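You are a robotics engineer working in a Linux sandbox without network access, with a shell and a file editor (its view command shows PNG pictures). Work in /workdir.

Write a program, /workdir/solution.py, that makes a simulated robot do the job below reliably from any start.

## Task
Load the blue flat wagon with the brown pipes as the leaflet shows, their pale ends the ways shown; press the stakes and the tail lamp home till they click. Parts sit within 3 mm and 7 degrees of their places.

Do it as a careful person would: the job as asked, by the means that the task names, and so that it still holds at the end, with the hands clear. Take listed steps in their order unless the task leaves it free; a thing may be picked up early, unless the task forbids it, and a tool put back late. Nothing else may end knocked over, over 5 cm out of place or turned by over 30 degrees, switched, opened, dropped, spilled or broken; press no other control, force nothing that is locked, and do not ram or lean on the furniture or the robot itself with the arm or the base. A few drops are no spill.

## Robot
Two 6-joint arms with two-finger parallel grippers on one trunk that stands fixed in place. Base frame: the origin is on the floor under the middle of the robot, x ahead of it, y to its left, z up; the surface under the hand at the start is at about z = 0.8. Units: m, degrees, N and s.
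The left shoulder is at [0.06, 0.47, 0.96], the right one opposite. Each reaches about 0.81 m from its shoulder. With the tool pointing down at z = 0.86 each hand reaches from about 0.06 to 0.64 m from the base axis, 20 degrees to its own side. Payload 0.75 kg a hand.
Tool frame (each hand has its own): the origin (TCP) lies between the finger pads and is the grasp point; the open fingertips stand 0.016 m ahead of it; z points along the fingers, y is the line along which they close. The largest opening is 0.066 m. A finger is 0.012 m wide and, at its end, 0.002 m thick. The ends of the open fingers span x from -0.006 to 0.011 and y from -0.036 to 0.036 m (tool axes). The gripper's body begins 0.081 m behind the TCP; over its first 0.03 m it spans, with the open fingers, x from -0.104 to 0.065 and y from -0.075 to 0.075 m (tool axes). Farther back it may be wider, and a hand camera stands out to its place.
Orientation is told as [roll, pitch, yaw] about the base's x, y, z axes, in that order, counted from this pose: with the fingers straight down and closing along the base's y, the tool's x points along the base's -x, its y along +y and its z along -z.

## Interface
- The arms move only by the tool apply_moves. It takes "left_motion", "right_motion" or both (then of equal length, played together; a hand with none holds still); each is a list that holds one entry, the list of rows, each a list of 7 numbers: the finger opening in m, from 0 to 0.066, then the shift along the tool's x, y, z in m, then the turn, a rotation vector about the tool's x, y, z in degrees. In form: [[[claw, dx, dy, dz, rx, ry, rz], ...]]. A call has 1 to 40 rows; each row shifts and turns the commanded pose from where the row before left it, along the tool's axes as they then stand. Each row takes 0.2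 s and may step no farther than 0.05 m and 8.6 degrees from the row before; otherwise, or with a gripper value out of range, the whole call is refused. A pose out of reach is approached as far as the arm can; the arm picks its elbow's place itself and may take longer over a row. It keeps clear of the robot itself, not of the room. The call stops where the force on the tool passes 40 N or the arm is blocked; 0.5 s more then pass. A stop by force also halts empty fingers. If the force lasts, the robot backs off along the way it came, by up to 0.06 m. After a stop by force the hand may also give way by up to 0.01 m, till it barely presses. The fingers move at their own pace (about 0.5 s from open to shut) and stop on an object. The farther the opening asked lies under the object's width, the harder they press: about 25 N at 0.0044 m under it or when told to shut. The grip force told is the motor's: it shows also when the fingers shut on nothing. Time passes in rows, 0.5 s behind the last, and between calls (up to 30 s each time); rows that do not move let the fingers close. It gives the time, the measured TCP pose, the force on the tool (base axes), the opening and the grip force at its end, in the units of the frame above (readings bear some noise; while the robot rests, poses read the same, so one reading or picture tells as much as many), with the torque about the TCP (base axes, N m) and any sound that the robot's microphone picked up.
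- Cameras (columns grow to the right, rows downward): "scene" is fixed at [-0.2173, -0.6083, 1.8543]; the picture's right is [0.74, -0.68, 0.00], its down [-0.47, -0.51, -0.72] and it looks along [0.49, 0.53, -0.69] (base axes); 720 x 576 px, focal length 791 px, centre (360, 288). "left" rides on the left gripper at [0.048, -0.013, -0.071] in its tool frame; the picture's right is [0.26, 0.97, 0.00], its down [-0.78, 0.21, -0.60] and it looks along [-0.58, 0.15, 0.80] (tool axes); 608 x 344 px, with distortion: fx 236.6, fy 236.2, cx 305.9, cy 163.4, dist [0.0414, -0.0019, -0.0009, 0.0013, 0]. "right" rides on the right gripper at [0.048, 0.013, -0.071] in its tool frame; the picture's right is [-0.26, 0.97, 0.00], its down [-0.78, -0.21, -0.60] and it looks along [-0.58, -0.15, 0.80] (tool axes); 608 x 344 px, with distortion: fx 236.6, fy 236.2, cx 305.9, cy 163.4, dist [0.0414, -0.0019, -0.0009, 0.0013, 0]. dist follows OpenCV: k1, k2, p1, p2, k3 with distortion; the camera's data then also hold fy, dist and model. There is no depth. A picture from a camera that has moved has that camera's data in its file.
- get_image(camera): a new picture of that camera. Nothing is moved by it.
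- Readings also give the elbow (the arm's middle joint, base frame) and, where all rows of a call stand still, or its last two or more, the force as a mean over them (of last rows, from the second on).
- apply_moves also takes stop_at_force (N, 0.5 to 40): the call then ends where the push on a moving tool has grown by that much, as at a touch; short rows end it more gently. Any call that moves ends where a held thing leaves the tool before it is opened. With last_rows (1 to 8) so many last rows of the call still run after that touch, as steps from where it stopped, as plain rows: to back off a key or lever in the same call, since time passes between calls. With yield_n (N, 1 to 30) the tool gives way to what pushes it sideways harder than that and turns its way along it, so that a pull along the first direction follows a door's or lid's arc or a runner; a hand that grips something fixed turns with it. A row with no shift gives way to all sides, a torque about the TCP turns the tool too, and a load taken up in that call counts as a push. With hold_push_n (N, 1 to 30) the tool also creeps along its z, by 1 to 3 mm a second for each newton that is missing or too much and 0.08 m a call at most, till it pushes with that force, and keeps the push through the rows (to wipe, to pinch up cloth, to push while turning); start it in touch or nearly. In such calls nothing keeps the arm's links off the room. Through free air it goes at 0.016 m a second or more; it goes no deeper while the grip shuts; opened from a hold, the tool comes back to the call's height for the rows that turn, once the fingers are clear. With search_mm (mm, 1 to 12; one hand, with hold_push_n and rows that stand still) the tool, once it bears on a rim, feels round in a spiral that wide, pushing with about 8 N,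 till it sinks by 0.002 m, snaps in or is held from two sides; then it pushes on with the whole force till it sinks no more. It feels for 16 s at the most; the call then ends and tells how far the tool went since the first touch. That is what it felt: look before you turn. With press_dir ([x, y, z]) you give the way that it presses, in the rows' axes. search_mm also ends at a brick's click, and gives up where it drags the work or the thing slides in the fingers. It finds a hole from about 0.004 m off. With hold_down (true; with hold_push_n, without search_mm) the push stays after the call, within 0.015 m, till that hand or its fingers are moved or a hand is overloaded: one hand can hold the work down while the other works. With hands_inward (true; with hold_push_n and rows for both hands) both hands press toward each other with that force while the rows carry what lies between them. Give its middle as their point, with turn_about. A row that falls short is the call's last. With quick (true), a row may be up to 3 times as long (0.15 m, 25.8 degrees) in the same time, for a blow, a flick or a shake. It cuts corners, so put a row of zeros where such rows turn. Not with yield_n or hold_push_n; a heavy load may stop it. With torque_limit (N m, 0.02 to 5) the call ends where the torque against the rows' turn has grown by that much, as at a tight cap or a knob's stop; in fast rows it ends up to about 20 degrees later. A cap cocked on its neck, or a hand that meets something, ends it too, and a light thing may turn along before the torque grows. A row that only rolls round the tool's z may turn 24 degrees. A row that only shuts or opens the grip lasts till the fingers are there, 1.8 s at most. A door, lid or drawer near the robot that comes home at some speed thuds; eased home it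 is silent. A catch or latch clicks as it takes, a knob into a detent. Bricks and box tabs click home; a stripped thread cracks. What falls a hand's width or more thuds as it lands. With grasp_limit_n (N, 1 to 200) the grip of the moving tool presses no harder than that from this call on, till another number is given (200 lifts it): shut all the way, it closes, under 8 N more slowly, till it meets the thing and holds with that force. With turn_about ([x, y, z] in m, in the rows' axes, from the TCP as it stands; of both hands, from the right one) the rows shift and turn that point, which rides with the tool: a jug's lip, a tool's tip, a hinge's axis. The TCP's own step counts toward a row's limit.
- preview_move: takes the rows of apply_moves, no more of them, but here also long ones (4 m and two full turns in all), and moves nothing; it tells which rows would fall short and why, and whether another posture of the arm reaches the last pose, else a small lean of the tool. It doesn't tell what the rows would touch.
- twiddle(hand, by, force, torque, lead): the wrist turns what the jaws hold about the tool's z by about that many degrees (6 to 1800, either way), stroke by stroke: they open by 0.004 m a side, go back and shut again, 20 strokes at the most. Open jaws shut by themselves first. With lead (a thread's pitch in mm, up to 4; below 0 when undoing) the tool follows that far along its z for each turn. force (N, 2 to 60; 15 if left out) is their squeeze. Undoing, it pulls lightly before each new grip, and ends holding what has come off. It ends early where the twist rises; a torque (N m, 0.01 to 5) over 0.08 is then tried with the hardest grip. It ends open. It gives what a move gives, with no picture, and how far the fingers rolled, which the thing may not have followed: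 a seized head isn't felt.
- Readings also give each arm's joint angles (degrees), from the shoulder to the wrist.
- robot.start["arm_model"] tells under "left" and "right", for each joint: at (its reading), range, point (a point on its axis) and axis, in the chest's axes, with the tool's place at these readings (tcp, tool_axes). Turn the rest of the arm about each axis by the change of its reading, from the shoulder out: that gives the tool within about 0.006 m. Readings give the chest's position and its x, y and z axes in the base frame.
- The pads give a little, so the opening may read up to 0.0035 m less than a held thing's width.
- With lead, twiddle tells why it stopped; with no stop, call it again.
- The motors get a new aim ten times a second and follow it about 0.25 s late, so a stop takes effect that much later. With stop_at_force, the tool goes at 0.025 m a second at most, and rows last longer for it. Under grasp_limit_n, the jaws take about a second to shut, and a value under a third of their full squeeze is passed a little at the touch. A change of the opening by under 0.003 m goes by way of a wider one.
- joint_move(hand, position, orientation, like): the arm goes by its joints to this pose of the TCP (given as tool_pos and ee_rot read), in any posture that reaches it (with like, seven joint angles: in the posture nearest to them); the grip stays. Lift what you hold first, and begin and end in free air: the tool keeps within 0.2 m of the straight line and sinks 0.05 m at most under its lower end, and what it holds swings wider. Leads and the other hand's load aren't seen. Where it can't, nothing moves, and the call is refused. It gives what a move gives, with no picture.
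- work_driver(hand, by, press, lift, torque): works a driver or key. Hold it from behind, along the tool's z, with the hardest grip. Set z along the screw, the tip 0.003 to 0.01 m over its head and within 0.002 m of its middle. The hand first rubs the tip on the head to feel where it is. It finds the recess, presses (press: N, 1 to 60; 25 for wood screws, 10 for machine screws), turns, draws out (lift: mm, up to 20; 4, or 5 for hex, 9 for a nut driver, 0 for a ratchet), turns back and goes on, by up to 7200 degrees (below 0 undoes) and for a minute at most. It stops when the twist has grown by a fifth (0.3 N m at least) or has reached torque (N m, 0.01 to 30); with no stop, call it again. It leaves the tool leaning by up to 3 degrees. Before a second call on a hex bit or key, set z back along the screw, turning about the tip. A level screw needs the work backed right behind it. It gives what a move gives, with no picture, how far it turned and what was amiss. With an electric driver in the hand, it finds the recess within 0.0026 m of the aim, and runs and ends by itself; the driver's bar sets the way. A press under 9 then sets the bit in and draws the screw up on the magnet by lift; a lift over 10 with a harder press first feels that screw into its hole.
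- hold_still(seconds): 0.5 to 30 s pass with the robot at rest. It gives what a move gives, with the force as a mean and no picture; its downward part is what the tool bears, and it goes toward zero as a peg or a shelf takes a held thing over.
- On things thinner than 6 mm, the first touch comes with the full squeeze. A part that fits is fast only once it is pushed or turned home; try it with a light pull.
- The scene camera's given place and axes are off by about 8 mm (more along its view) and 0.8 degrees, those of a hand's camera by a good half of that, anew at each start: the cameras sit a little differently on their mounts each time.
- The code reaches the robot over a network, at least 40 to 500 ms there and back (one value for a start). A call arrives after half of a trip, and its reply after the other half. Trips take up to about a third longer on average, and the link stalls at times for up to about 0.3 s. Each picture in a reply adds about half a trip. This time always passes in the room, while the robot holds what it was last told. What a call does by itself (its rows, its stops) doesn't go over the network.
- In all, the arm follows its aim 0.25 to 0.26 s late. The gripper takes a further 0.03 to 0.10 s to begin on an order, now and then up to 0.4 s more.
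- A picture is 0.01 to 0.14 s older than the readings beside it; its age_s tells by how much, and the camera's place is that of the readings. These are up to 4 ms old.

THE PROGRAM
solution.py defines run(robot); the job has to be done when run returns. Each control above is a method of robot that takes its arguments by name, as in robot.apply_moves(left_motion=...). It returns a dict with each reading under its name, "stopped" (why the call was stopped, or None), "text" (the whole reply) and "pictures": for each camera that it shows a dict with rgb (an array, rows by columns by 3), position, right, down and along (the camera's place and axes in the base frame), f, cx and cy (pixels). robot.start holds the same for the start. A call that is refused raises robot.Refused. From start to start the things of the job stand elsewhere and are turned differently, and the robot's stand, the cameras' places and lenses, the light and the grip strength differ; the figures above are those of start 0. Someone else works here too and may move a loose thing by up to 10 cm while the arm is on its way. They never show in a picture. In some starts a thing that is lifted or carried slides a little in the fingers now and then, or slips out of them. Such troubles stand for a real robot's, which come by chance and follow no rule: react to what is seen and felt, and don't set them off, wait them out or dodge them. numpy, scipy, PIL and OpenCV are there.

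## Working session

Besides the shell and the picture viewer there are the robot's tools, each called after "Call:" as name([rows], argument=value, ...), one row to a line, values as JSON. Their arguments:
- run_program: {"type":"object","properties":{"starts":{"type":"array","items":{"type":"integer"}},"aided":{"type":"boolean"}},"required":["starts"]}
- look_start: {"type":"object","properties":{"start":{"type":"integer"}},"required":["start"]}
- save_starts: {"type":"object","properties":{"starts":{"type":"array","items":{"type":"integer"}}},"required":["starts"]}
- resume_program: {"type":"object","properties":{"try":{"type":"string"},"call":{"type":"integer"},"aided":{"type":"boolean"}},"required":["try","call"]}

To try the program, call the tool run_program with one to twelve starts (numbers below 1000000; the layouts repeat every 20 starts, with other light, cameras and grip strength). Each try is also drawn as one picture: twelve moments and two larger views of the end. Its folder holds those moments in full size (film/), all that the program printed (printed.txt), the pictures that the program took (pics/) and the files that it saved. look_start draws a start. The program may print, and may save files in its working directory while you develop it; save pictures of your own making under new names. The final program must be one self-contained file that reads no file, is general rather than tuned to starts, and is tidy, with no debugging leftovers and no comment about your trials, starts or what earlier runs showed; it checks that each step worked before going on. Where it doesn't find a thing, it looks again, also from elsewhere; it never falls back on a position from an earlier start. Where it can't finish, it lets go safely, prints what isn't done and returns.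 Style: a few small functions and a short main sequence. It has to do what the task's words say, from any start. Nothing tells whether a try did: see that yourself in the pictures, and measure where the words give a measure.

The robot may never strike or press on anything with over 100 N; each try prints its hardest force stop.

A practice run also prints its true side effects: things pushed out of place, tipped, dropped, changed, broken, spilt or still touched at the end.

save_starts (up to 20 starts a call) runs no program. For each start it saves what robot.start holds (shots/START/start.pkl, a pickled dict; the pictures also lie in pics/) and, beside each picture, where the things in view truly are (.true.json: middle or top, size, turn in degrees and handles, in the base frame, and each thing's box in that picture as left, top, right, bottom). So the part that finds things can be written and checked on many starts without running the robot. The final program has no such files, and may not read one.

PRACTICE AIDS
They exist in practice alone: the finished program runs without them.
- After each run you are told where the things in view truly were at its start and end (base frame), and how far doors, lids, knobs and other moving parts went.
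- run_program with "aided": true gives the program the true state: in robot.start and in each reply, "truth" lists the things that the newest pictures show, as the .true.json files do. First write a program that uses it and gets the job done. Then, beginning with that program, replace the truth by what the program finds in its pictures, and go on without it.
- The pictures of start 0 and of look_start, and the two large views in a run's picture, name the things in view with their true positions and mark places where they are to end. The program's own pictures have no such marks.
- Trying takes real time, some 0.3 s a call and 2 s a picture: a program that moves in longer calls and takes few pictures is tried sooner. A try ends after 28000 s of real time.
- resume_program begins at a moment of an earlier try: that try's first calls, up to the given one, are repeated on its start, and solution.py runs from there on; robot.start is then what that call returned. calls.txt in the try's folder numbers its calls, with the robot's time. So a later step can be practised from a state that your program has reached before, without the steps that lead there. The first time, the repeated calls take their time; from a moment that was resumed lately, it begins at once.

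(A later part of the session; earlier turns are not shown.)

```bash
cd /workdir; cat src/e_*.py src/f_*.py
```

```text
# ---------------------------------------------------------------- the parts (long axis: x)

UPRIGHT = spin("y", -90)
PADS = shift(3.5, 0, 8)
ROLLS, HALF_TURN = spin("x", np.arange(0, 360, 12)), spin("z", np.array([0, 180]))
# The top of half a saddle, as x and z from its middle: hump, groove and shoulder.
SADDLE_TOP = np.array([(0, 6), (4.4, 6), (19, -3.2), (31, 5.5)])
SADDLE_SIDE, RING_TOP, RING_RADIUS, RING_HOLE = 6.9, 5.8, 7.5, 4.5


def rod(radius, start, end):
    return post(0, 0, radius, start, end).at(spin("y", 90))


def rod_outline(eye, radius, start, end, look, ends=(-1, 1), spacing=3.0):
    """The silhouette of a cylinder round the x axis."""
    facing = np.degrees(np.arctan2(eye[2], eye[1]))
    grazing = np.degrees(np.arccos(min(radius / (norm(eye[1:]) + 1e-9), 1)))
    edges = [line(start * X + radius * out, end * X + radius * out, -out, look, int((end - start) / spacing))
             for out in spin("x", facing + np.array([-grazing, grazing]))[:, :3, 1]]
    for side in ends:
        out = spin("x", np.arange(0, 360, 15))[:, :3, 1]
        rim = (start if side < 0 else end) * X + radius * out
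        on_silhouette = (((eye - rim) * out).sum(1) > 0) != (side * (eye - rim)[:, 0] > 0)
        edges.append(edge(rim, np.cross(X, out), -out - side * X, look)[on_silhouette])
    return np.vstack(edges)


def stake_outline(eye):
    return np.vstack([rod_outline(eye, 3.7, -39, 39, YELLOW, (), 2),
                      rod_outline(eye, 3.4, -39.8, 39.8, YELLOW, spacing=100)])


def pipe_outline(eye):
    return np.vstack([rod_outline(eye, 10.45, -75, 60, BROWN, (-1,), 4),
                      rod_outline(eye, 12.6, 62, 75, WOOD, (1,))])


def lamp_outline(eye):
    return np.vstack([rod_outline(eye, 6.7, -12, -5, RED, spacing=1.5),
                      rod_outline(eye, 6.7, 4, 9, RED, spacing=1.5)])


def saddle_outline(eye):
    edges = []
    for end, s in itertools.product((-1, 1), repeat=2):
        profile = SADDLE_TOP if s * eye[1] < SADDLE_SIDE else [(0, -6), (31, -6)]
        edges += [line((end * x0, SADDLE_SIDE * s, z0), (end * x1, SADDLE_SIDE * s, z1), -s * Y, WOOD,
                       int((x1 - x0) / 2.4)) for (x0, z0), (x1, z1) in zip(profile, profile[1:])]
    for x in (-38, 38):
        rim = circle((x, 0, RING_TOP), RING_RADIUS, WOOD, 24)
        rim[((eye - rim[:, :3]) * rim[:, 6:9]).sum(1) < 0, 2] = -6
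        edges += [rim[abs(rim[:, 0]) > 34], circle((x, 0, RING_TOP), RING_HOLE, np.negative(WOOD), 24)]
    return np.vstack(edges)


def marks(colour, weight, xs, ys=0, zs=0):
    """Points of a part that have a colour, or with a weight below zero have not."""
    return colour, weight, np.stack(combinations(xs, ys, zs), -1)


def balls(xs, radius):
    return np.stack(combinations(xs, 0, 0, radius), -1)


def holds(places, leans, depths):
    """Poses of a part in the tool frame, with one of its places between the pads."""
    place, lean, depth = combinations(places, leans, depths)
    return shift(3.5, 0, depth) @ spin("y", lean) @ shift(x=-place)


@dataclass(eq=False)
class Kind:
    name: str
    count: int
    width: float
    solids: list
    balls: np.ndarray
    outline: object
    colours: list
    rests: list          # how it stands or lies on a level place, the usual way first
    turns: np.ndarray    # the turns that leave it as it is
    holds: np.ndarray


STAKE = Kind("stake", 4, 8, [rod(4, -40, 40)], balls(np.linspace(-36, 36, 13), 4), stake_outline,
             [marks("yellow", 1, range(-24, 37, 10)), marks("yellow", -0.5, (-10, 20), (-9, 9))],
             [shift(z=40) @ UPRIGHT, shift(z=4)], (HALF_TURN[:, None] @ ROLLS).reshape(-1, 4, 4),
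             holds((0, 14, 28), np.arange(34, 147, 7), (8, 16.5)))
PIPE = Kind("pipe", 6, 21, [rod(10.5, -75, 62), rod(12.7, 62, 75)],
            np.vstack([balls(np.linspace(-66, 54, 13), 10.5), balls(65, 13)]), pipe_outline,
            [marks("brown", 0.8, range(-68, 58, 18), (-5, 5)), marks("brown", -0.5, (-55, -20, 20, 50), (-18, 18)),
             marks("brown", -0.3, (-84, 71)), marks("wood", 0.2, 69, (-6, 0, 6)), marks("wood", -0.15, -82, (-6, 0, 6))],
            [shift(z=16), shift(z=11.5)], ROLLS,
            holds((-66, -58, -25, -12, 0, 12, 25, 50), np.r_[-50:51:10, 130:231:10], (8, 12)))
SADDLE = Kind("saddle", 4, 14.5, [box((-31, 31), (-7, 7), (-6, -3)), box((-9, 9), (-7, 7), (-6, 4)),
                                *[post(x, 0, 7, -6, RING_TOP) for x in (-38, 38)]],
              balls(np.linspace(-39, 39, 11), 6), saddle_outline,
              [marks("wood", 0.8, range(-28, 29, 8), (-3, 3), 1), marks("wood", 0.2, (-38, 38), (-5.5, 5.5), 1),
               marks("wood", -0.6, (-30, -10, 10, 30), (-14, 14)), marks("wood", -0.3, (-52, 52))],
              [shift(z=6)], HALF_TURN, holds(0, np.arange(120, 241, 5), (11.5, 13, 14.5)))
LAMP = Kind("lamp", 1, 14, [rod(7, -12, 9), rod(3, 9, 12)], balls((-5, 4), 7), lamp_outline,
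            [marks("red", 1, (7, 9), (-3, 3), (-3, 3)), marks("red", -0.6, 8, (-13, 13), (-13, 13))],
            [shift(z=12) @ UPRIGHT, shift(z=7)], ROLLS, holds(3, np.arange(34, 147, 7), (9, 12)))
KINDS = (STAKE, PIPE, SADDLE, LAMP)


@dataclass(eq=False)
class Part:
    kind: Kind
    pose: np.ndarray

    def solids(self):
        return [solid.at(self.pose) for solid in self.kind.solids]

    def balls(self):
        return np.c_[moved(self.pose, self.kind.balls[:, :3]), self.kind.balls[:, 3]]

    def is_on_wagon(self):
        x, y, z = self.pose[:3, 3]
        return abs(x) < 50 and abs(y) < 125 and z > DECK

    def rise(self):
        """How far it has to go straight up to come free."""
        between_stakes = self.is_on_wagon() and self.kind in (PIPE, SADDLE)
        return max(24.0, between_stakes * (STAKE_TOP + 18 - self.pose[2, 3]))

    def opening(self):
        return self.kind.width + (6 if self.is_on_wagon() or self.kind is SADDLE or self.pose[0, 3] > 80 else 9)

    def edges(self, view, solids, frame):
        """Its outline as a view shows it, in the axes of a frame, and the share that is not hidden."""
        edges = self.kind.outline((inv(self.pose) @ view.pose)[:3, 3])
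        seen = view.sees(moved(self.pose, edges[:, :3]), solids + self.solids())
        edges, inside = edges[seen], inv(frame) @ self.pose
        edges[:, :3] = moved(inside, edges[:, :3])
        edges[:, 3:9] = (edges[:, 3:9].reshape(-1, 3) @ inside[:3, :3].T).reshape(-1, 6)
        return edges, seen.mean()


def fit_part(views, part, frame, spread, solids, blurs=COARSE):
    """Fits a part whose pose is as doubtful as `spread` in the axes of `frame`."""
    inside, pose = inv(frame) @ part.pose, frame
    for schedule in (blurs, FINE):
        edges, seen = zip(*[Part(part.kind, pose @ inside).edges(view, solids, pose) for view in views])
        fit = Fit(zip(views, edges), frame, spread, schedule, pose)
        pose = fit.pose
    fit.pose, fit.seen = pose @ inside, max(seen)
    return fit


def likeness(maps, kind, poses):
    return sum(weight * evidence(maps, colour, moved(poses, points)).mean(-1)
               for colour, weight, points in kind.colours)


def board_tint(views):
    """The board's colour in one camera, from its brightest and greyest pixels."""
    points = np.stack(combinations(*[np.arange(*span, 8) for span in BOARD], 0), -1)
    colour = np.vstack([sample(view.logarithm(), view.project(points[view.sees(points, WAGON + [LEAFLET])]))
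                        for view in views])
    tint = -np.diff(colour[colour.sum(1) > np.median(colour.sum(1))], axis=1)
    return np.median(tint[tint.sum(1) < np.percentile(tint.sum(1), 60)], 0)


def candidates(maps, kind, ground):
    """Poses on points of the ground where the colours suit a kind of part, and a bonus for usual ones."""
    colour, _, points = kind.colours[0]
    poses, bonus = [], []
    for rest in kind.rests:
        places = ground[evidence(maps, colour, ground + moved(rest, points).mean(0) * Z) > 0.3]
        yaws = np.zeros(1) if rest[2, 0] > 0.5 else np.arange(0, 180 if kind is SADDLE else 360, 5)
        found = (shift(*places.T)[:, None] @ spin("z", yaws) @ rest).reshape(-1, 4, 4)
        for point in points[[2, -3]]:
            found = found[evidence(maps, colour, moved(found, point[None])[:, 0]) > 0.15]
        poses.append(found)
        bonus.append(np.full(len(found), 0.15 * (rest[2, 0] > 0.5)))
    return np.concatenate(poses), np.concatenate(bonus)


def search_parts(maps, kind, count, ground, solids):
    """Up to `count` parts of a kind that stand or lie on the given ground."""
    (poses, bonus), parts = candidates(maps, kind, ground), []
    for _ in range(count + 4):
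        scores = likeness(maps, kind, poses) + bonus
        poses, bonus, scores = (values[scores > 0.4] for values in (poses, bonus, scores))
        if len(parts) == count or not len(poses):
            break
        part = Part(kind, poses[scores.argmax()])
        centres = part.balls()[:, :3]
        best = sorted(maps, key=lambda colours: -colours.clearness(centres, colours.view.project(centres)).sum())
        fit = fit_part([colours.view for colours in best[:3]], part, shift(*part.pose[:3, 3]),
                       (4, 4, 1, 0.5, 0.5, 5), solids + [solid for other in parts for solid in other.solids()])
        note("found", kind.name, fit.pose[:3, 3], fit.pose[:3, 0], scores.max(), fit.share, fit.seen)  # DBG
        if fit.share > 0.3:
            part.pose = fit.pose
            parts.append(part)
            for colours in maps:
                colours.erase(part.balls()[:, :3], part.balls()[:, 3])
        apart = distance(poses[:, :3, 3], part.solids()) > 5
        poses, bonus = poses[apart], bonus[apart]
    return parts

# ---------------------------------------------------------------- moving among things

def clearance(arm, q, solids, opening=None):
    """The least gap between solids and the arm with what it holds."""
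    centres, radii = arm.body(q, opening or max(arm.opening, arm.width))
    if arm.load:
        load = arm.load.balls()
        centres = np.concatenate([centres, moved(arm.tool(q), load[:, :3])], -2)
        radii = np.r_[radii, load[:, 3]]
    return np.minimum((distance(centres, solids, 70.0) - radii).min(-1), 28)


def between(arm, start, end, step=5.0):
    """Joint readings on the way to `end`, so close that no part of the hand skips a step."""
    tools = arm.tool(np.linspace(start, end, 6))
    change = untwist(inv(tools[:-1]) @ tools[1:])
    length = (norm(change[:, :3]) + 2.5 * norm(change[:, 3:])).sum()
    return np.linspace(start, end, int(length / step) + 2)[1:]


def straight(arm, start, end, step=4.0):
    """Joint readings that take the tool along a straight line."""
    change = untwist(inv(start) @ end)
    count = int((norm(change[:3]) + 2 * norm(change[3:])) / step) + 1
    return arm.solve(start @ twist(np.outer(np.arange(1, count + 1) / count, change)))


def branch_out(arm, goal, is_free):
    """Grows ways from both ends, first straight up and then ever more at random, until they meet."""
    trees, chance = ([[arm.q]], [[goal]]), np.random.default_rng(0)
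    for attempt in range(1200):
        own, other = trees[attempt % 2], trees[1 - attempt % 2]
        slack, wildness = min(attempt / 700, 0.6), np.clip((attempt - 8) / 30, 0, 1)
        branch = own[int(len(own) * chance.random() ** (0.6 * wildness + 1e-6))]
        step, turn = wildness * chance.normal(size=(2, 3))
        step = unit(Z + 1.5 * step) * (35 + 30 * wildness * chance.uniform(-1, 1))
        via = arm.solve(shift(*step) @ arm.tool(branch[-1]) @ twist((0, 0, 0, *(7 * turn))))
        if not np.isnan(via[0]) and is_free(branch[-1], via, slack):
            own.append(branch + [via])
            for mate in (other[-1], min(other, key=lambda way: norm(way[-1] - via))):
                if is_free(via, mate[-1], slack):
                    return (own[-1] + mate[::-1])[::-1 if attempt % 2 else 1], slack
    raise Setback("there is no free way")


def route(arm, goal, solids, margin):
    """Joint readings on a way that keeps clear of solids, less so only near its ends."""
    ends = np.array([arm.q, goal])
    end_gaps, end_places = clearance(arm, ends, solids) - 1.5, arm.tool(ends)[:, :3, 3]

    def is_free(start, end, slack):
        path = between(arm, start, end)
        for q in (path[::-6], path):
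            wanted = np.minimum(margin, (end_gaps + 0.15 * norm(arm.tool(q)[:, None, :3, 3] - end_places)).min(1))
            if (clearance(arm, q, solids) < wanted - slack * np.maximum(wanted, 3)).any():
                return False
        return True

    stops, slack = ([arm.q, goal], 0) if is_free(arm.q, goal, 0) else branch_out(arm, goal, is_free)
    legs = []
    while len(stops) > 1:
        far = next(k for k in range(len(stops) - 1, 0, -1) if k == 1 or is_free(stops[0], stops[k], slack))
        legs.append(between(arm, stops[0], stops[far]))
        stops = stops[far:]
    note("route", len(legs), slack) if slack > 0.1 else None  # DBG
    return legs


def travel(arm, goal, solids, margin=16.0):
    """Moves to joint readings, slowly where things are near."""
    if np.isnan(goal[0]):
        raise Setback("the place is out of reach")
    rows = []
    for path in route(arm, goal, solids, margin):
        gaps, index = clearance(arm, path, solids), -1
        while index < len(path) - 1:
            ahead = gaps[max(index - 4, 0):index + 10].min()
            index += int(np.clip(min(ahead / 4, (len(path) - index) / 2, len(rows) + 2), 1, 7))
            rows.append(path[index])
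    arm.follow(np.array(rows))


def viewpoints(arm, target, ranges, solids, margin=16.0):
    """Joint readings from which the camera has a point in the clear part of its picture."""
    length, heading, tilt, roll = combinations(ranges, np.arange(0, 360, 30), (4, 16, 28, 40, 52), np.arange(0, 360, 20))
    eye = arm.mount[:3, 3]
    sight = shift(*eye) @ spin("z", 15 * arm.side) @ spin("y", -20)
    tool = (shift(*target) @ spin("z", heading) @ spin("y", 180 - tilt) @ spin("z", roll)
            @ shift(z=-length) @ inv(sight))
    q = arm.solve(tool)
    usable = ~np.isnan(q[:, 0]) & (abs(q[:, 3]) < 70) & (abs(q[:, 5]) < 150) & (q[:, 4] > 20) & (q[:, 2] > 32)
    q, tilt = q[usable], tilt[usable]
    free = clearance(arm, q, solids) >= margin
    return q[free], tilt[free]


def look_at(arm, target, length, solids, margin=16.0):
    """A picture of a point, taken from about `length` away and as steeply as the arm can."""
    q, tilt = viewpoints(arm, target, length, solids, margin)
    if not len(q):
        raise Setback("there is no room to look")
    travel(arm, q[np.argmin(tilt + 0.1 * norm(q - arm.q) + 0.1 * abs(q[:, 3]))], solids, margin)
    return arm.look()


def rest(arm, solids):
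    """Draws the arm back to its own side."""
    goal = joints(arm.side, shift(210, 70 * arm.side, 130) @ spin("y", 180))
    if norm(goal - arm.q) > 5:
        travel(arm, goal, solids)


def find_wagon(arm, other):
    """The arm's first sighting of the wagon, from where it starts or from further places."""
    views = []
    known = other.errors[:2] - other.shoulder[:2] if other.sightings else None
    for x, y, lean in ((None, None, None), (270, 100, 15), (270, 40, 25), (300, 160, 0), (250, -20, 10)):
        if x is not None:
            goal = joints(arm.side, shift(*((x, y - 130 * (arm.side + 1) / 2, 1080) - arm.shoulder)) @ spin("y", 180 - lean))
            arm.follow(between(arm, arm.q, goal, 25))
        views.append(arm.look())
        if len(views) < 2:
            continue
        arm.find_fingers(views)
        for view in views[::-1]:
            arm.locate(view)
            fit = search_wagon(view, (500, 100), 250) if known is None else search_wagon(view, -known, 70)
            if fit:
                arm.errors[:2] -= fit.pose[:2, 3]
                seen = inv(view.pose) @ fit.pose
                arm.locate(view)
                fit.pose = view.pose @ seen
                arm.calibrate(view, fit)
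                return views
    raise Setback(f"the {arm.name} camera does not find the wagon")


def calibrate(arm, views, solids, count):
    """Looks at the wagon from postures as unlike as can be; returns the pictures."""
    for number in range(count):
        ranges = (300,) if number == 0 else (220, 280) if number < 3 else (150, 200, 260)
        q, tilt = viewpoints(arm, (0, -15, DECK), ranges, solids, 27 if number < 3 else 20)
        if not len(q):
            continue
        used = np.array([sighting[0] for sighting in arm.sightings])
        novelty = norm((q[:, None] - used) * (3, 1.5, 1, 1, 1, 0.6)).min(1)
        choice = np.argmax(np.minimum(novelty, 25 + 20 * number) - 0.8 * tilt - 0.1 * norm(q - arm.q))
        travel(arm, q[choice], solids, 20)
        view = arm.look()
        views.append(view)
        fit = search_wagon(view, (0, 0), 36) if number < 3 else fit_wagon(view, WAGON, (5, 5, 5, 2, 2, 2))
        if fit:
            fit = fit_wagon(view, WAGON + [LEAFLET], (20, 20, 20, 5, 5, 5), fit.pose, FINE)
            note("wagon", untwist(fit.pose), fit.support, fit.share)  # DBG
            if fit.support > 60 and fit.share > 0.35:
                arm.calibrate(view, fit)
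    return views
```

```bash
cd /workdir; cat src/g_*.py src/h_*.py
```

```text
# ---------------------------------------------------------------- knowing where the parts are

LOOKOUTS = [(-125, -70), (-125, 60), (-135, 200), (-135, 340), (80, 30), (80, -80), (-115, -226), (25, -226)]
FURTHER_LOOKOUTS = [(-140, 470), (-70, -130), (90, -180), (-60, 150), (70, 110), (-50, -300), (70, -290)]
UNSEEN_PARTS = box((-200, 110), (-320, 560), (0, 82))


class Bench:
    """The two arms, and the parts as far as they are known."""

    def __init__(self, robot):
        self.left, self.right = self.arms = Arm(robot, "left"), Arm(robot, "right")
        self.loose, self.loaded = [], []

    def missing(self, kind):
        return kind.count - sum(part.kind is kind for part in self.loose + self.loaded)

    def solids(self, without=None):
        parts = [part for part in self.loose + self.loaded if part is not without]
        return FIXTURES + WAGON + [solid for part in parts for solid in part.solids()]

    def make_room(self, arm=None):
        """Draws back all arms but one."""
        for other in self.arms:
            if other is not arm:
                rest(other, self.solids())

    def look_at(self, spots, length):
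        """Colour maps of spots on the board, each from the arm on its side."""
        maps = []
        for x, y in sorted(spots, key=lambda spot: spot[1] < -150):
            arm = self.right if y < -150 else self.left
            self.make_room(arm)
            with contextlib.suppress(Setback):
                view = look_at(arm, (x, y, 0), length, self.solids() + [UNSEEN_PARTS])
                maps.append(ColourMap(view, arm.tint, self.solids()))
        return maps

    def search(self, maps):
        """Adds the missing parts that the pictures show."""
        ground = np.stack(combinations(np.arange(-195, 150, 3), np.arange(-330, 560, 3), 0), -1)
        ground = ground[distance(ground + 5 * Z, FIXTURES + WAGON) > 0]
        for colours, part in itertools.product(maps, self.loose + self.loaded):
            colours.erase(part.balls()[:, :3], part.balls()[:, 3])
        for kind in filter(self.missing, KINDS if maps else ()):
            self.loose += search_parts(maps, kind, self.missing(kind), ground, self.solids())

    def find_missing(self, near):
        """Looks for missing parts, first around a point, then all over the board and from closer by."""
        spots, maps = sorted(LOOKOUTS + FURTHER_LOOKOUTS, key=lambda spot: norm(spot - near[:2])), []
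        for length, some in itertools.product((230, 175), (spots[:4], spots[4:9], spots[9:])):
            if any(map(self.missing, KINDS)):
                maps += self.look_at(some, length)
                self.search(maps)

    def get_bearings(self):
        """Each arm finds the wagon, learns its own errors and looks over its side of the board."""
        for arm in self.arms:
            arm.take_command()
        maps = []
        for arm, other, count in ((self.left, self.right, 8), (self.right, self.left, 6)):
            rest(other, self.solids() + [UNSEEN_PARTS] if other.sightings else [])
            views = calibrate(arm, find_wagon(arm, other), self.solids() + [UNSEEN_PARTS], count)
            for view in views:
                arm.locate(view)
            arm.tint = board_tint(views)
            maps += [ColourMap(view, arm.tint, self.solids()) for view in views]
            maps += self.look_at([spot for spot in LOOKOUTS if (spot[1] < -150) == (arm is self.right)], 230)
        self.search(maps)
        self.find_missing(np.array((-130, 400)))


# ---------------------------------------------------------------- choosing how to hold a part

OUT_OF_REACH, AWKWARD = 1e3, 12.0
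JOINT_RESERVE = np.array([3, 4, 7, 3, 4, 4])


def hold_costs(arm, kind):
    """What speaks against each hold: the part far off balance, hidden from the camera or near the palm."""
    palm = arm.balls[arm.balls[:, 4] == 0]
    gap = (distance(moved(inv(kind.holds), palm[:, :3]), kind.solids, 60.0) - palm[:, 3]).min(1)
    pads = (inv(kind.holds) @ PADS)[:, :3, 3]
    sight = moved(kind.holds, kind.balls[[0, -1], :3]) - arm.mount[:3, 3]
    bearing = np.degrees(np.arctan2(-sight[..., 0], sight[..., 2]))
    hidden = np.clip(abs(bearing - 15) - 6, 0, 12).min(1) * (kind is STAKE)
    return OUT_OF_REACH * (gap < 4) + 0.03 * abs(pads[:, 0]) + 0.3 * abs(pads[:, 2]) + 0.5 * hidden


def reach_costs(arm, part, solids, holds, leeway=0.0):
    """For each hold, how awkward it is to have a part at its place, and its best pose there."""
    poses = part.pose @ part.kind.turns
    tools = poses[:, None] @ inv(holds)
    tilt = np.degrees(np.arccos(np.clip(-tools[..., 2, 2], -1, 1)))
    costs, usable = np.where(tilt < 70, np.square(tilt / 45), np.nan), tilt < 70
    crowding = np.zeros(usable.shape)
    reserve = np.clip(np.r_[10 - arm.balls[:, 2], np.full(11, 200)] / 30, 0, 8)
    for stage, tool in enumerate((tools, shift(z=part.rise()) @ tools, tools @ shift(z=-15), tools @ shift(z=-32))):
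        q = arm.solve(tool[usable], JOINT_RESERVE * (1 - 0.6 * (len(holds) == 1)))
        usable[usable] = reached = ~np.isnan(q[:, 0])
        q = q[reached]
        centres, radii = arm.body(q, part.opening())
        gaps = distance(centres, solids, 60.0) - radii - reserve
        strain = np.square(np.maximum(60 - q[:, 2], 0) / 15) + np.square(np.maximum(30 - q[:, 4], 0) / 12)
        costs[usable] += (strain + np.square(q[:, 3] / 70) + np.square(q[:, 5] / 150)) / 2 * (stage < 2)
        crowding[usable] = np.maximum(crowding[usable], np.exp(-np.minimum(gaps, 20) / 2).sum(1) / 2)
        usable[usable] = gaps.min(1) > 0.3 - leeway
    costs = np.where(usable, costs + crowding, OUT_OF_REACH)
    return costs.min(0), poses[costs.argmin(0)]


def reaches(arms, part, solids):
    return [reach_costs(arm, part, solids, part.kind.holds) for arm in arms]


@dataclass(eq=False)
class Move:
    """One arm takes a part, which it thinks of as being at `source`, and puts it at `target`."""
    cost: float
    arm: Arm
    part: Part
    hold: np.ndarray
    source: np.ndarray
    target: Part


def best_move(arms, part, picks, target, places):
    moves = []
    for arm, (pick, sources), (place, _) in zip(arms, picks, places):
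        costs = pick + place + hold_costs(arm, part.kind)
        best = costs.argmin()
        moves.append(Move(costs[best], arm, part, part.kind.holds[best], sources[best], target))
    return min(moves, key=lambda move: move.cost)


def layovers(kind, solids):
    """Free places where a part can be put down and taken up anew."""
    x, y, yaw = combinations(range(-170, -84, 14), [*range(-120, 71, 14), 420, 500], (0, 30, 60, 90, 120, 150))
    fitting = {STAKE: yaw < 0, PIPE: yaw == 90, SADDLE: yaw >= 0, LAMP: yaw == 0}[kind]
    poses = (shift(x, y) @ spin("z", yaw) @ kind.rests[kind is PIPE])[fitting]
    if kind is PIPE:
        poses = np.concatenate([shift(*np.transpose(CRADLES), 16) @ spin("z", 90), poses])
    centres = moved(poses, kind.balls[:, :3])
    gaps = (distance(centres, [s for s in solids if s.pose[2, 3] + s.extent[2] > 10.5]) - kind.balls[:, 3]).min(1)
    free = (gaps > 10) & (centres[..., 0] - kind.balls[:, 3] > BOARD[0][0]).all(1)
    chosen = []
    for pose in poses[free][np.argsort(-np.minimum(gaps[free], 22), kind="stable")]:
        if all(norm((pose - other)[:3, 3]) + 60 * norm((pose - other)[:3, 0]) > 45 for other in chosen):
            chosen.append(pose)
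    return [Part(kind, pose @ turn) for pose in chosen[:8] for turn in HALF_TURN[:1 + (kind is PIPE)]]


def slanting_holds(kind):
    """Holds at the very end of a part that do not meet it squarely, and how unsure each is."""
    if kind is PIPE:
        place, yaw, lean, flip = combinations((-71, 56), range(-20, 21, 10), range(-60, 61, 5), (0, 180))
        return shift(3.6, 0, 15) @ spin("z", flip) @ spin("y", lean) @ spin("z", yaw) @ shift(x=-place), np.square(yaw / 8)
    yaw, roll, lean, flip = combinations(range(-60, 61, 10), range(-25, 26, 5), range(-45, 46, 5), (0, 180))
    tools = shift(x=38) @ spin("z", yaw + flip) @ spin("x", roll) @ spin("y", 180 + lean) @ shift(-3.6, 0, -13)
    tips = np.stack(combinations((-1.1, 8.4), (-11, 11), 16), -1)
    tools = shift(z=-4 - moved(tools, tips)[..., 2].min(1)) @ tools
    return inv(tools), np.square(yaw / 30) + np.square(roll / 9)


def dig_out(bench, part):
    """Moves into the open for a part that is hemmed in, brushing its neighbours if need be."""
    kind, solids, moves = part.kind, bench.solids(part), []
    for arm in bench.arms:
        holds, doubts = slanting_holds(kind) if kind in (PIPE, SADDLE) else (kind.holds, hold_costs(arm, kind))
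        picks, sources = reach_costs(arm, part, solids, holds, 4.5)
        good = np.argsort(picks + doubts)[:20]
        for spot in layovers(kind, solids):
            costs = (picks + doubts)[good] + reach_costs(arm, spot, solids, holds[good])[0]
            best = good[costs.argmin()]
            moves.append(Move(costs.min(), arm, part, holds[best], sources[best], spot))
    return moves


def plan(bench, parts, home, coming=()):
    """The first move of the cheapest way to bring one of the parts home, by a layover if need be.

    `coming` are the parts that will be on the wagon by the time this one goes there.
    """
    arms, kind = bench.arms, home.kind
    extra = [solid for part in coming for solid in part.solids()]
    at_home = reaches(arms, home, bench.solids(parts[0] if len(parts) == 1 else None) + extra)
    moves = [best_move(arms, part, reaches(arms, part, bench.solids(part) + extra), home, at_home) for part in parts]
    best = min(moves, key=lambda move: move.cost)
    least = best.cost
    if least > AWKWARD:
        at_parts = [reaches(arms, part, bench.solids(part)) for part in parts]
        solids = bench.solids(parts[0] if len(parts) == 1 else None)
        spots = layovers(kind, solids)
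        if kind is PIPE and home.pose[0, 3] > 0 and not coming:
            spots.append(Part(kind, shift(x=-2 * home.pose[0, 3]) @ home.pose))
        for spot in spots:
            at_spot = reaches(arms, spot, solids)
            second = best_move(arms, spot, reaches(arms, spot, solids + extra) if coming else at_spot, home, at_home)
            for part, at_part in zip(parts, at_parts):
                first = best_move(arms, part, at_part, spot, at_spot)
                if first.cost + second.cost + 3 < least:
                    least, best = first.cost + second.cost + 3, first
    if least >= OUT_OF_REACH:
        best = min([best] + [move for part in parts for move in dig_out(bench, part)], key=lambda move: move.cost)
        least = best.cost
    note("plan", kind.name, best.arm.name, least, best.target is home, (inv(best.hold) @ PADS)[:3, 3], best.source[:3, 3], best.target.pose[:3, 3], inv(best.hold)[:3, 1])  # DBG
    if least >= OUT_OF_REACH:
        raise Setback(f"no {kind.name} can be brought to its place")
    return best


def leaflet():
    """The parts at their places on the wagon, in the order of the leaflet's steps."""
    steps = [Part(STAKE, shift(x, y, STAKE_TOP - 40) @ UPRIGHT) for x, y in SOCKETS]
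    for layer, pale_way in enumerate((-90, 90, -90)):
        height = 67.6 + 26.6 * layer
        steps += [Part(PIPE, shift(x, 0, height) @ spin("z", pale_way)) for x in (19, -19)]
        if layer < 2:
            steps += [Part(SADDLE, shift(0, y, height + 16.5)) for y in (-42, 42)]
    return steps + [Part(LAMP, shift(*PIN, DECK + 13) @ UPRIGHT)]
```

```bash
cd /workdir; cat src/i_*.py src/j_*.py src/x_dev.py src/y_hook.py
```

```text
# ---------------------------------------------------------------- taking and placing

IN_PADS = np.array([1, 0, 1, 0, 1, 0])


def glide(arm, *tools, step=4.0, touching=False):
    """Takes the tool through poses along straight lines."""
    legs = [straight(arm, start, end, step) for start, end in zip((arm.tool(), *tools), tools)]
    arm.follow(np.vstack(legs), touching)


def is_holding(arm, kind):
    return kind.width - 4.5 < arm.width < kind.width + 7 and arm.opening == 0


def watch(arm, part, tool, solids):
    """A picture of a part from near the place where the fingers go in."""
    travelling, view, options = arm.opening, copy.deepcopy(arm.last_view), []
    for opening, back, lift in itertools.product((WIDE_OPEN, part.opening()), (90, 60, 32), (0, 35, 80)):
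        view.q, view.width = arm.solve(shift(z=lift) @ tool @ shift(z=-back)), opening
        if not np.isnan(view.q[0]) and min(clearance(arm, view.q, solids + part.solids(), width)
                                           for width in (opening, travelling)) > 5:
            arm.locate(view)
            options.append((part.edges(view, solids, np.eye(4))[1] - 0.004 * (lift + abs(back - 80)), view.q, opening))
    if not options:
        return look_at(arm, part.pose[:3, 3], (150, 190, 230), solids + part.solids())
    _, q, opening = max(options, key=lambda option: option[0])
    travel(arm, q, solids + part.solids())
    arm.grip(opening)
    return arm.look()


def take(bench, move):
    """Looks at the part from close by, grips it and lifts it."""
    arm, kind, solids = move.arm, move.part.kind, bench.solids(move.part)
    part = Part(kind, move.source)
    view = watch(arm, part, part.pose @ inv(move.hold), solids)
    bench.loose.remove(move.part)
    fit = fit_part([view], part, shift(*part.pose[:3, 3]), (2.5, 2.5, 0.7, 0.7, 0.7, 2.5), solids)
    note("before", kind.name, (fit.pose - part.pose)[:3, 3], fit.share, fit.seen)  # DBG
    note("overlay", view.number, kind.name, fit.pose, None)  # DBG
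    if fit.share < 0.4:
        raise Setback(f"the {kind.name} is not where it was")
    part.pose = move.source = fit.pose
    tool = part.pose @ inv(move.hold)
    arm.grip(part.opening())
    travel(arm, arm.solve(tool @ shift(z=-32)), solids + part.solids(), 8)
    glide(arm, tool @ shift(z=-26), tool @ shift(z=-1.5))
    for _ in range(4):
        if norm((arm.tool() @ PADS - tool @ PADS)[:3, 3]) > 1.2:
            glide(arm, tool)
    arm.grip(0)
    note("gripped", arm.width, (arm.tool() @ PADS - tool @ PADS)[:3, 3], arm.force)  # DBG
    if not is_holding(arm, kind):
        raise Setback(f"the fingers did not get the {kind.name}")
    offset = untwist(inv(arm.tool() @ PADS) @ part.pose @ inv(move.hold) @ PADS)
    arm.hold = PADS @ twist(offset * IN_PADS) @ inv(PADS) @ move.hold
    arm.load = Part(kind, arm.hold)
    glide(arm, shift(z=part.rise()) @ arm.tool(), step=6)
    note("lifted", arm.width, arm.force)  # DBG


def see_load(arm, view, solids):
    """Fits the load's pose in the fingers, allowing that it may have slid."""
    kind, tool = arm.load.kind, arm.tool(view.q)
    arm.locate(view, [arm.side])

    def fit_from(slide, spread):
        part = Part(kind, tool @ PADS @ twist(slide) @ inv(PADS) @ arm.hold)
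        return fit_part([view], part, tool @ PADS, spread, solids)

    def merit(fit):
        return fit.support * (1 - 0.25 / max(fit.share, 1e-3))

    fit = fit_from(np.zeros(6), (1, 0.3, 1, 0.4, 1.5, 0.4))
    slid = max((fit_from((x, 0, z, 0, turn, 0), (3, 0.3, 3, 0.4, 6, 0.4))
                for x, z, turn in itertools.product((0, -6, 6), (0, -6, 6), (0, -10, 10))), key=merit)
    show = lambda f: untwist(inv(PADS) @ inv(tool) @ f.pose @ inv(arm.hold) @ PADS)[::2]  # DBG
    note("inhand", show(fit), fit.share, fit.seen, merit(fit), "slid", show(slid), slid.share, merit(slid))  # DBG
    if merit(slid) > merit(fit) + 5:
        fit, arm.hold = slid, inv(tool) @ slid.pose
    arm.load.pose = inv(tool) @ fit.pose
    arm.locate(view)
    return Part(kind, fit.pose)


def see_wagon(bench, view, part):
    """Where the wagon seems to be in a picture that also shows a part."""
    stakes = [other for other in bench.loaded if other.kind is STAKE]
    fit = fit_wagon(view, bench.solids() + part.solids(), (1, 1, 1, 0.3, 0.3, 0.3), blurs=FINE, stakes=stakes)
    note("local", untwist(fit.pose), fit.support, fit.share)  # DBG
    note("overlay", view.number, part.kind.name, part.pose, fit.pose)  # DBG
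    return fit.pose


def sight(bench, arm, target):
    """Sees the load in the fingers; returns the pose it is to get, as it seems from here."""
    if not is_holding(arm, target.kind):
        raise Setback(f"the {target.kind.name} has slipped out of the fingers")
    view = arm.look()
    held = see_load(arm, view, bench.solids())
    return see_wagon(bench, view, held) @ target.pose


def hover(bench, arm, target):
    """Brings the load over its place; returns that place, turned as suits the hand."""
    (cost,), (pose,) = reach_costs(arm, target, bench.solids(), arm.load.pose[None], 2.5)
    if cost >= OUT_OF_REACH:
        raise Setback(f"the {target.kind.name} does not sit right in the fingers")
    travel(arm, arm.solve(shift(z=target.rise()) @ pose @ inv(arm.load.pose)), bench.solids())
    return Part(target.kind, pose)


def miss(arm, goal):
    """How far the load is from a pose, with the height taken at its higher end."""
    ends = arm.load.kind.balls[[0, -1], :3]
    offsets = moved(arm.tool() @ arm.load.pose, ends) - moved(goal, ends)
    return np.r_[offsets[:, :2].mean(0), offsets[:, 2].max()]


def lower(arm, goal, *heights, step=2.0, touching=True):
    glide(arm, *[shift(z=height) @ goal @ inv(arm.load.pose) for height in heights], step=step, touching=touching)
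    note("lower", heights, miss(arm, goal), arm.force)  # DBG
    return miss(arm, goal)


def first_contact(target):
    """How far above its place on the wagon a part meets what it has to go into or over."""
    return {PIPE: 7.0, SADDLE: STAKE_TOP + 4 - target.pose[2, 3]}.get(target.kind, SOCKET_TOP - DECK - 0.5)


def seat(arm, goal):
    """Takes the load the rest of the way down; tells whether it is home."""
    if arm.load.kind is PIPE:
        return abs(miss(arm, goal)[1]) < 1.2
    if arm.load.kind is SADDLE:
        return lower(arm, goal, 3, -1.5)[2] < 4
    for height in (-1, -4, -7, -11):
        if not arm.has_clicked and miss(arm, goal)[2] < 7.5:
            lower(arm, goal, height)
    return arm.has_clicked


def set_in(bench, arm, target):
    """Sets the load in at its place on the wagon, trying a little aside where it does not go in."""
    gate, scatter = first_contact(target), np.random.default_rng(len(bench.loaded))
    goal, arm.has_clicked = sight(bench, arm, target), False
    for attempt in range(14):
        lower(arm, goal, gate + 7, step=3, touching=False)
        x, y, yaw = scatter.normal(size=3) * np.clip(0.25 * (attempt - 1), 0, 0.9)
        goal = sight(bench, arm, target)
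        goal = shift(*goal[:3, 3] + (x, y, 0)) @ spin("z", 0.5 * yaw) @ shift(*-goal[:3, 3]) @ goal
        if lower(arm, goal, gate + 4, gate - 8, step=1.2)[2] < gate - 3.5 and seat(arm, goal):
            return
    raise Setback(f"the {target.kind.name} does not go in")


def put(bench, arm, target):
    """Puts the load down and lets go of it."""
    target = hover(bench, arm, target)
    if target.is_on_wagon():
        set_in(bench, arm, target)
    else:
        lower(arm, target.pose, 10, -0.5)
    release(arm, target)


def release(arm, target):
    """Takes the pressure off, opens the fingers and backs away."""
    glide(arm, arm.tool(), touching=True)
    arm.grip(target.opening())
    arm.load = None
    glide(arm, arm.tool() @ shift(z=-32))


def inspect(bench, arm, target):
    """The part that was just put down as the camera finds it, or None if it is not there."""
    try:
        view = watch(arm, target, arm.tool() @ shift(z=32), bench.solids())
    except Setback:
        return target
    arm.grip(target.opening())
    fit = fit_part([view], target, shift(*target.pose[:3, 3]), (1.5, 3, 1.5, 1.5, 1.5, 1.5), bench.solids())
    wagon = see_wagon(bench, view, Part(target.kind, fit.pose)) if target.is_on_wagon() else np.eye(4)
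    seen = inv(wagon) @ fit.pose
    note("inspect", target.kind.name, (seen - target.pose)[:3, 3], (seen - target.pose)[:3, 0] * 57, fit.share, fit.seen)  # DBG
    if target.is_on_wagon():
        return Part(target.kind, seen) if fit.share > 0.4 and fit.seen > 0.25 else target
    return Part(target.kind, seen) if fit.share > 0.4 else None


# ---------------------------------------------------------------- the job

def is_in_place(part, home):
    """Whether a part sits well within the job's limits of 3 mm and 7 degrees."""
    offset = part.pose - home.pose
    return abs(offset[1, 3]) < 2.0 or part.kind is not PIPE


def carry(bench, move):
    """Makes a move and returns the part as it then lies; after a mishap the hand is freed first."""
    arm = move.arm
    bench.make_room(arm)
    try:
        take(bench, move)
        put(bench, arm, move.target)
    except Setback:
        free_hand(bench, move)
        raise
    return inspect(bench, arm, move.target)


def free_hand(bench, move):
    """Puts back what the hand still holds and takes the hand up out of the way."""
    arm, kind = move.arm, move.part.kind
    if arm.load and is_holding(arm, kind):
        glide(arm, shift(z=max(STAKE_TOP + 18 - (arm.tool() @ arm.load.pose)[2, 3], 0)) @ arm.tool())
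        for place in [Part(kind, move.source)] + layovers(kind, bench.solids()):
            with contextlib.suppress(Setback):
                put(bench, arm, place)
                break
    if arm.opening == 0:
        release(arm, move.part)


def hemmed_in(bench, steps):
    """The loose parts that would be hard to take once the wagon is loaded."""
    load = [solid for step in steps for solid in step.solids()]
    return [part for part in bench.loose if part.kind is not STAKE
            and min(costs.min() for costs, _ in reaches(bench.arms, part, bench.solids(part) + load)) > AWKWARD / 2]


def clear_away(bench, steps):
    """Moves parts that the load would hem in into the open."""
    waiting = hemmed_in(bench, steps)
    for _ in range(16):
        if not waiting:
            break
        part, others = waiting.pop(0), list(bench.loose)
        last = max(index for index, step in enumerate(steps) if step.kind is part.kind)
        try:
            move = plan(bench, [part], steps[last], steps[:last])
            if move.target is not steps[last]:
                bench.loose += filter(None, [carry(bench, move)])
        except Setback as setback:
            print(setback)
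            note("SETBACK", str(setback))  # DBG
        bench.find_missing(part.pose[:3, 3])
        waiting += [part for part in hemmed_in(bench, steps) if part not in others]


def bring_home(bench, home):
    """Brings a part to its place on the wagon, however many moves that takes."""
    last_seen = home.pose[:3, 3]
    for _ in range(8):
        bench.find_missing(last_seen)
        parts = [part for part in bench.loose if part.kind is home.kind]
        if not parts:
            raise Setback(f"no {home.kind.name} is to be found")
        move = plan(bench, [part for part in parts if part.is_on_wagon()][:1] or parts, home)
        last_seen = move.source[:3, 3]
        try:
            part = carry(bench, move)
        except Setback as setback:
            print(setback)
            note("SETBACK", str(setback))  # DBG
            continue
        if move.target is home and is_in_place(part, home):
            return bench.loaded.append(home)
        bench.loose += filter(None, [part])
    raise Setback(f"a {home.kind.name} could not be put in place")


def run(robot):
    robot = Spy(robot)  # DBG
    bench, steps = Bench(robot), leaflet()
    try:
        bench.get_bearings()
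        clear_away(bench, steps)
        for home in steps:
            bring_home(bench, home)
    except (Setback, robot.Refused) as problem:
        left_over = ", ".join(step.kind.name for step in steps if step not in bench.loaded)
        print(f"Not finished: {problem}. Still to go on the wagon: {left_over}.")
    with contextlib.suppress(Setback, robot.Refused):
        bench.make_room()
    print(round(robot.t), robot.n, round(time.process_time()))  # DBG
# ---------------------------------------------------------------- development only
import pickle, time, traceback
NOTES = []
LOGFILE = None
CURRENT = {}
def fmt(x):
    if isinstance(x, (np.ndarray, list, tuple)) and np.asarray(x).dtype != object and np.asarray(x).dtype.kind in 'fi':
        return '[' + ' '.join('%.2f' % v for v in np.ravel(x)) + ']'
    return '%.2f' % x if isinstance(x, (float, np.floating)) else str(x)
def note(kind, *a):
    global LOGFILE
    if LOGFILE is None: LOGFILE = open('log.txt', 'w'); CURRENT['pkl'] = open('notes.pkl', 'wb')
    rb = CURRENT.get('robot')
    if kind == 'view':
        v = a[1]; v.number = rb.n
        rec = (kind, a[0], dict(rgb=v.rgb, q=v.q, width=v.width, pose=v.pose, n=rb.n, truth=rb.truth, **v.lens)); a = (a[0], v.pose[:3, 3], v.pose[:3, 2])
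    else: rec = (kind, *a)
    try: pickle.dump(rec, CURRENT['pkl']); CURRENT['pkl'].flush()
    except Exception: pass
    if kind not in ('mount', 'overlay') and (kind != 'follow' or a[-1]):
        LOGFILE.write('%d %.0f %s %s\n' % (rb.n if rb else 0, rb.t if rb else 0, kind, ' '.join(fmt(x) for x in a))); LOGFILE.flush()
class Spy:
    def __init__(self, robot):
        self.robot, self.start, self.Refused, self.n, self.t, self.truth = robot, robot.start, robot.Refused, 0, 0, robot.start.get('truth')
        CURRENT['robot'] = self
    def __getattr__(self, name):
        def call(**k):
            r = getattr(self.robot, name)(**k); self.n += 1; self.t = r.get('time', self.t); self.truth = r.get('truth', self.truth)
            odd = {key: v for key, v in r.items() if not key.startswith(('left', 'right', 'chest')) and key not in ('text', 'pictures', 'truth', 'time') and v}
            if odd: note('reply', name, odd, [l for l in r['text'].split('\n') if not l.startswith(('left_', 'right_', 'chest', 'time', 'left joints', 'right joints'))])
            return r
        return call

def ring_cost(arm, stake, solids, holds, motions):
    poses = stake.pose @ STAKE.turns
    tools = poses[:, None] @ inv(holds)
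    tilt = np.degrees(np.arccos(np.clip(-tools[..., 2, 2], -1, 1)))
    costs, usable = np.square(tilt / 45), tilt < 70
    for stage, motion in enumerate(motions):
        q = arm.solve((motion @ tools)[usable], JOINT_RESERVE * (1 - 0.6 * (len(holds) == 1)))
        usable[usable] = reached = ~np.isnan(q[:, 0])
        q = q[reached]
        centres, radii = arm.body(q, 14)
        gaps = distance(centres, solids, 60.0) - radii - np.clip(np.r_[10 - arm.balls[:, 2], np.full(11, 200)] / 30, 0, 8)
        strain = np.square(np.maximum(60 - q[:, 2], 0) / 15) + np.square(np.maximum(30 - q[:, 4], 0) / 12)
        costs[usable] += (strain + np.square(q[:, 3] / 70) + np.square(q[:, 5] / 150) + np.exp(-np.minimum(gaps, 20) / 2).sum(1) / 2) / len(motions)
        usable[usable] = gaps.min(1) > 0
    costs = np.where(usable, costs, OUT_OF_REACH)
    return costs.min(0), poses[costs.argmin(0)]

def hook_motions(pose, over):
    ring = moved(pose, np.array([[38., 0, 0]]))[0]; far = moved(pose, np.array([[-38., 0, 0]]))[0]
    drag = shift(x=max(108 - ring[0], 0)) if over else shift(x=max(75 - ring[0], 0) * (ring[0] > 0))
    there = moved(drag, ring[None])[0]
    sink = shift(z=-8 * over) @ drag
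    tip = shift(*there) @ twist((0, 0, 0, *(15 * unit(np.cross(Z, there - far))))) @ shift(*-there) @ sink
    return ring, [shift(z=24), np.eye(4), drag, sink, tip, shift(z=35) @ tip, shift(z=75) @ tip]

def snap(bench, arm, tag):
    v = arm.look(); note('SNAP', tag, v.number, arm.width)
    bench.left.robot.get_image(camera='scene')

def run(robot):
    robot = Spy(robot)
    bench, steps = Bench(robot), leaflet()
    try:
        bench.get_bearings()
        over = OVER[int(round(robot.start['truth'][0]['centre'][0] * 0)) if False else 0]
        saddle = max((p for p in bench.loose if p.kind is SADDLE), key=lambda p: p.pose[0, 3])
        options = []
        for arm, turn in itertools.product(bench.arms, HALF_TURN):
            pose = saddle.pose @ turn
            if over and pose[0, 0] < -0.1: continue
            ring, motions = hook_motions(pose, over)
            target = Part(STAKE, shift(*ring[:2], 40.5) @ UPRIGHT)
            if (distance(target.balls()[:, :3], bench.solids(saddle)[1:]) - 4).min() < 2: continue
            there = ring_cost(arm, target, bench.solids(saddle), STAKE.holds, motions)
            for stake in [p for p in bench.loose if p.kind is STAKE]:
                move = best_move([arm], stake, reaches([arm], stake, bench.solids(stake)), target, [there])
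                options.append((move.cost, move, pose))
        cost, move, pose = min(options, key=lambda o: o[0]); arm = move.arm
        note('HOOK', arm.name, cost, pose[:3, 3], pose[:3, 0], (inv(move.hold) @ PADS)[:3, 3], move.hold[:3, 0])
        bench.make_room(arm); take(bench, move)
        saddle.pose = pose
        ring, motions = hook_motions(pose, over)
        (c,), (goal,) = ring_cost(arm, move.target, bench.solids(saddle), arm.load.pose[None], motions)
        travel(arm, arm.solve(shift(z=24) @ goal @ inv(arm.load.pose)), bench.solids())
        note('hover', c, arm.q)
        def aim():
            view = arm.look(); held = see_load(arm, view, bench.solids())
            wagon = see_wagon(bench, view, held)
            fit = fit_part([view], Part(SADDLE, wagon @ saddle.pose), wagon @ shift(*saddle.pose[:3, 3]), (1.5, 1.5, 0.3, 0.4, 0.4, 2), bench.solids(saddle) + held.solids())
            note('overlay', view.number, 'saddle', fit.pose, wagon)
            saddle.pose = inv(wagon) @ fit.pose
            note('ring', view.number, saddle.pose[:3, 3], saddle.pose[:3, 0], fit.share, fit.seen)
            ring = moved(fit.pose, np.array([[38., 0, 0]]))[0]
            return shift(*(ring + 34.5 * Z - goal[:3, 3])) @ goal
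        goal = aim()
        for attempt in range(8):
            lower(arm, goal, 17, step=3, touching=False)
            goal = aim()
            if lower(arm, goal, 14, 1, step=1.2)[2] < 6: break
        else:
            raise Setback('no ring')
        lower(arm, goal, -1)
        snap(bench, arm, 'in')
        ring, motions = hook_motions(saddle.pose, over)
        base = goal @ inv(arm.load.pose)
        glide(arm, motions[2] @ base, motions[3] @ base, step=2, touching=True); snap(bench, arm, 'sunk')
        glide(arm, motions[4] @ base, step=2, touching=True); snap(bench, arm, 'tipped')
        glide(arm, shift(z=20) @ motions[4] @ base, step=2); snap(bench, arm, 'up20')
        robot.hold_still(seconds=15); snap(bench, arm, 'held15')
        glide(arm, motions[6] @ base, step=4); snap(bench, arm, 'up75')
        glide(arm, shift(x=-60) @ motions[6] @ base, step=6); snap(bench, arm, 'over')
        robot.hold_still(seconds=15); snap(bench, arm, 'held15')
    except (Setback, robot.Refused) as problem:
        print(problem)
OVER = [0]
```

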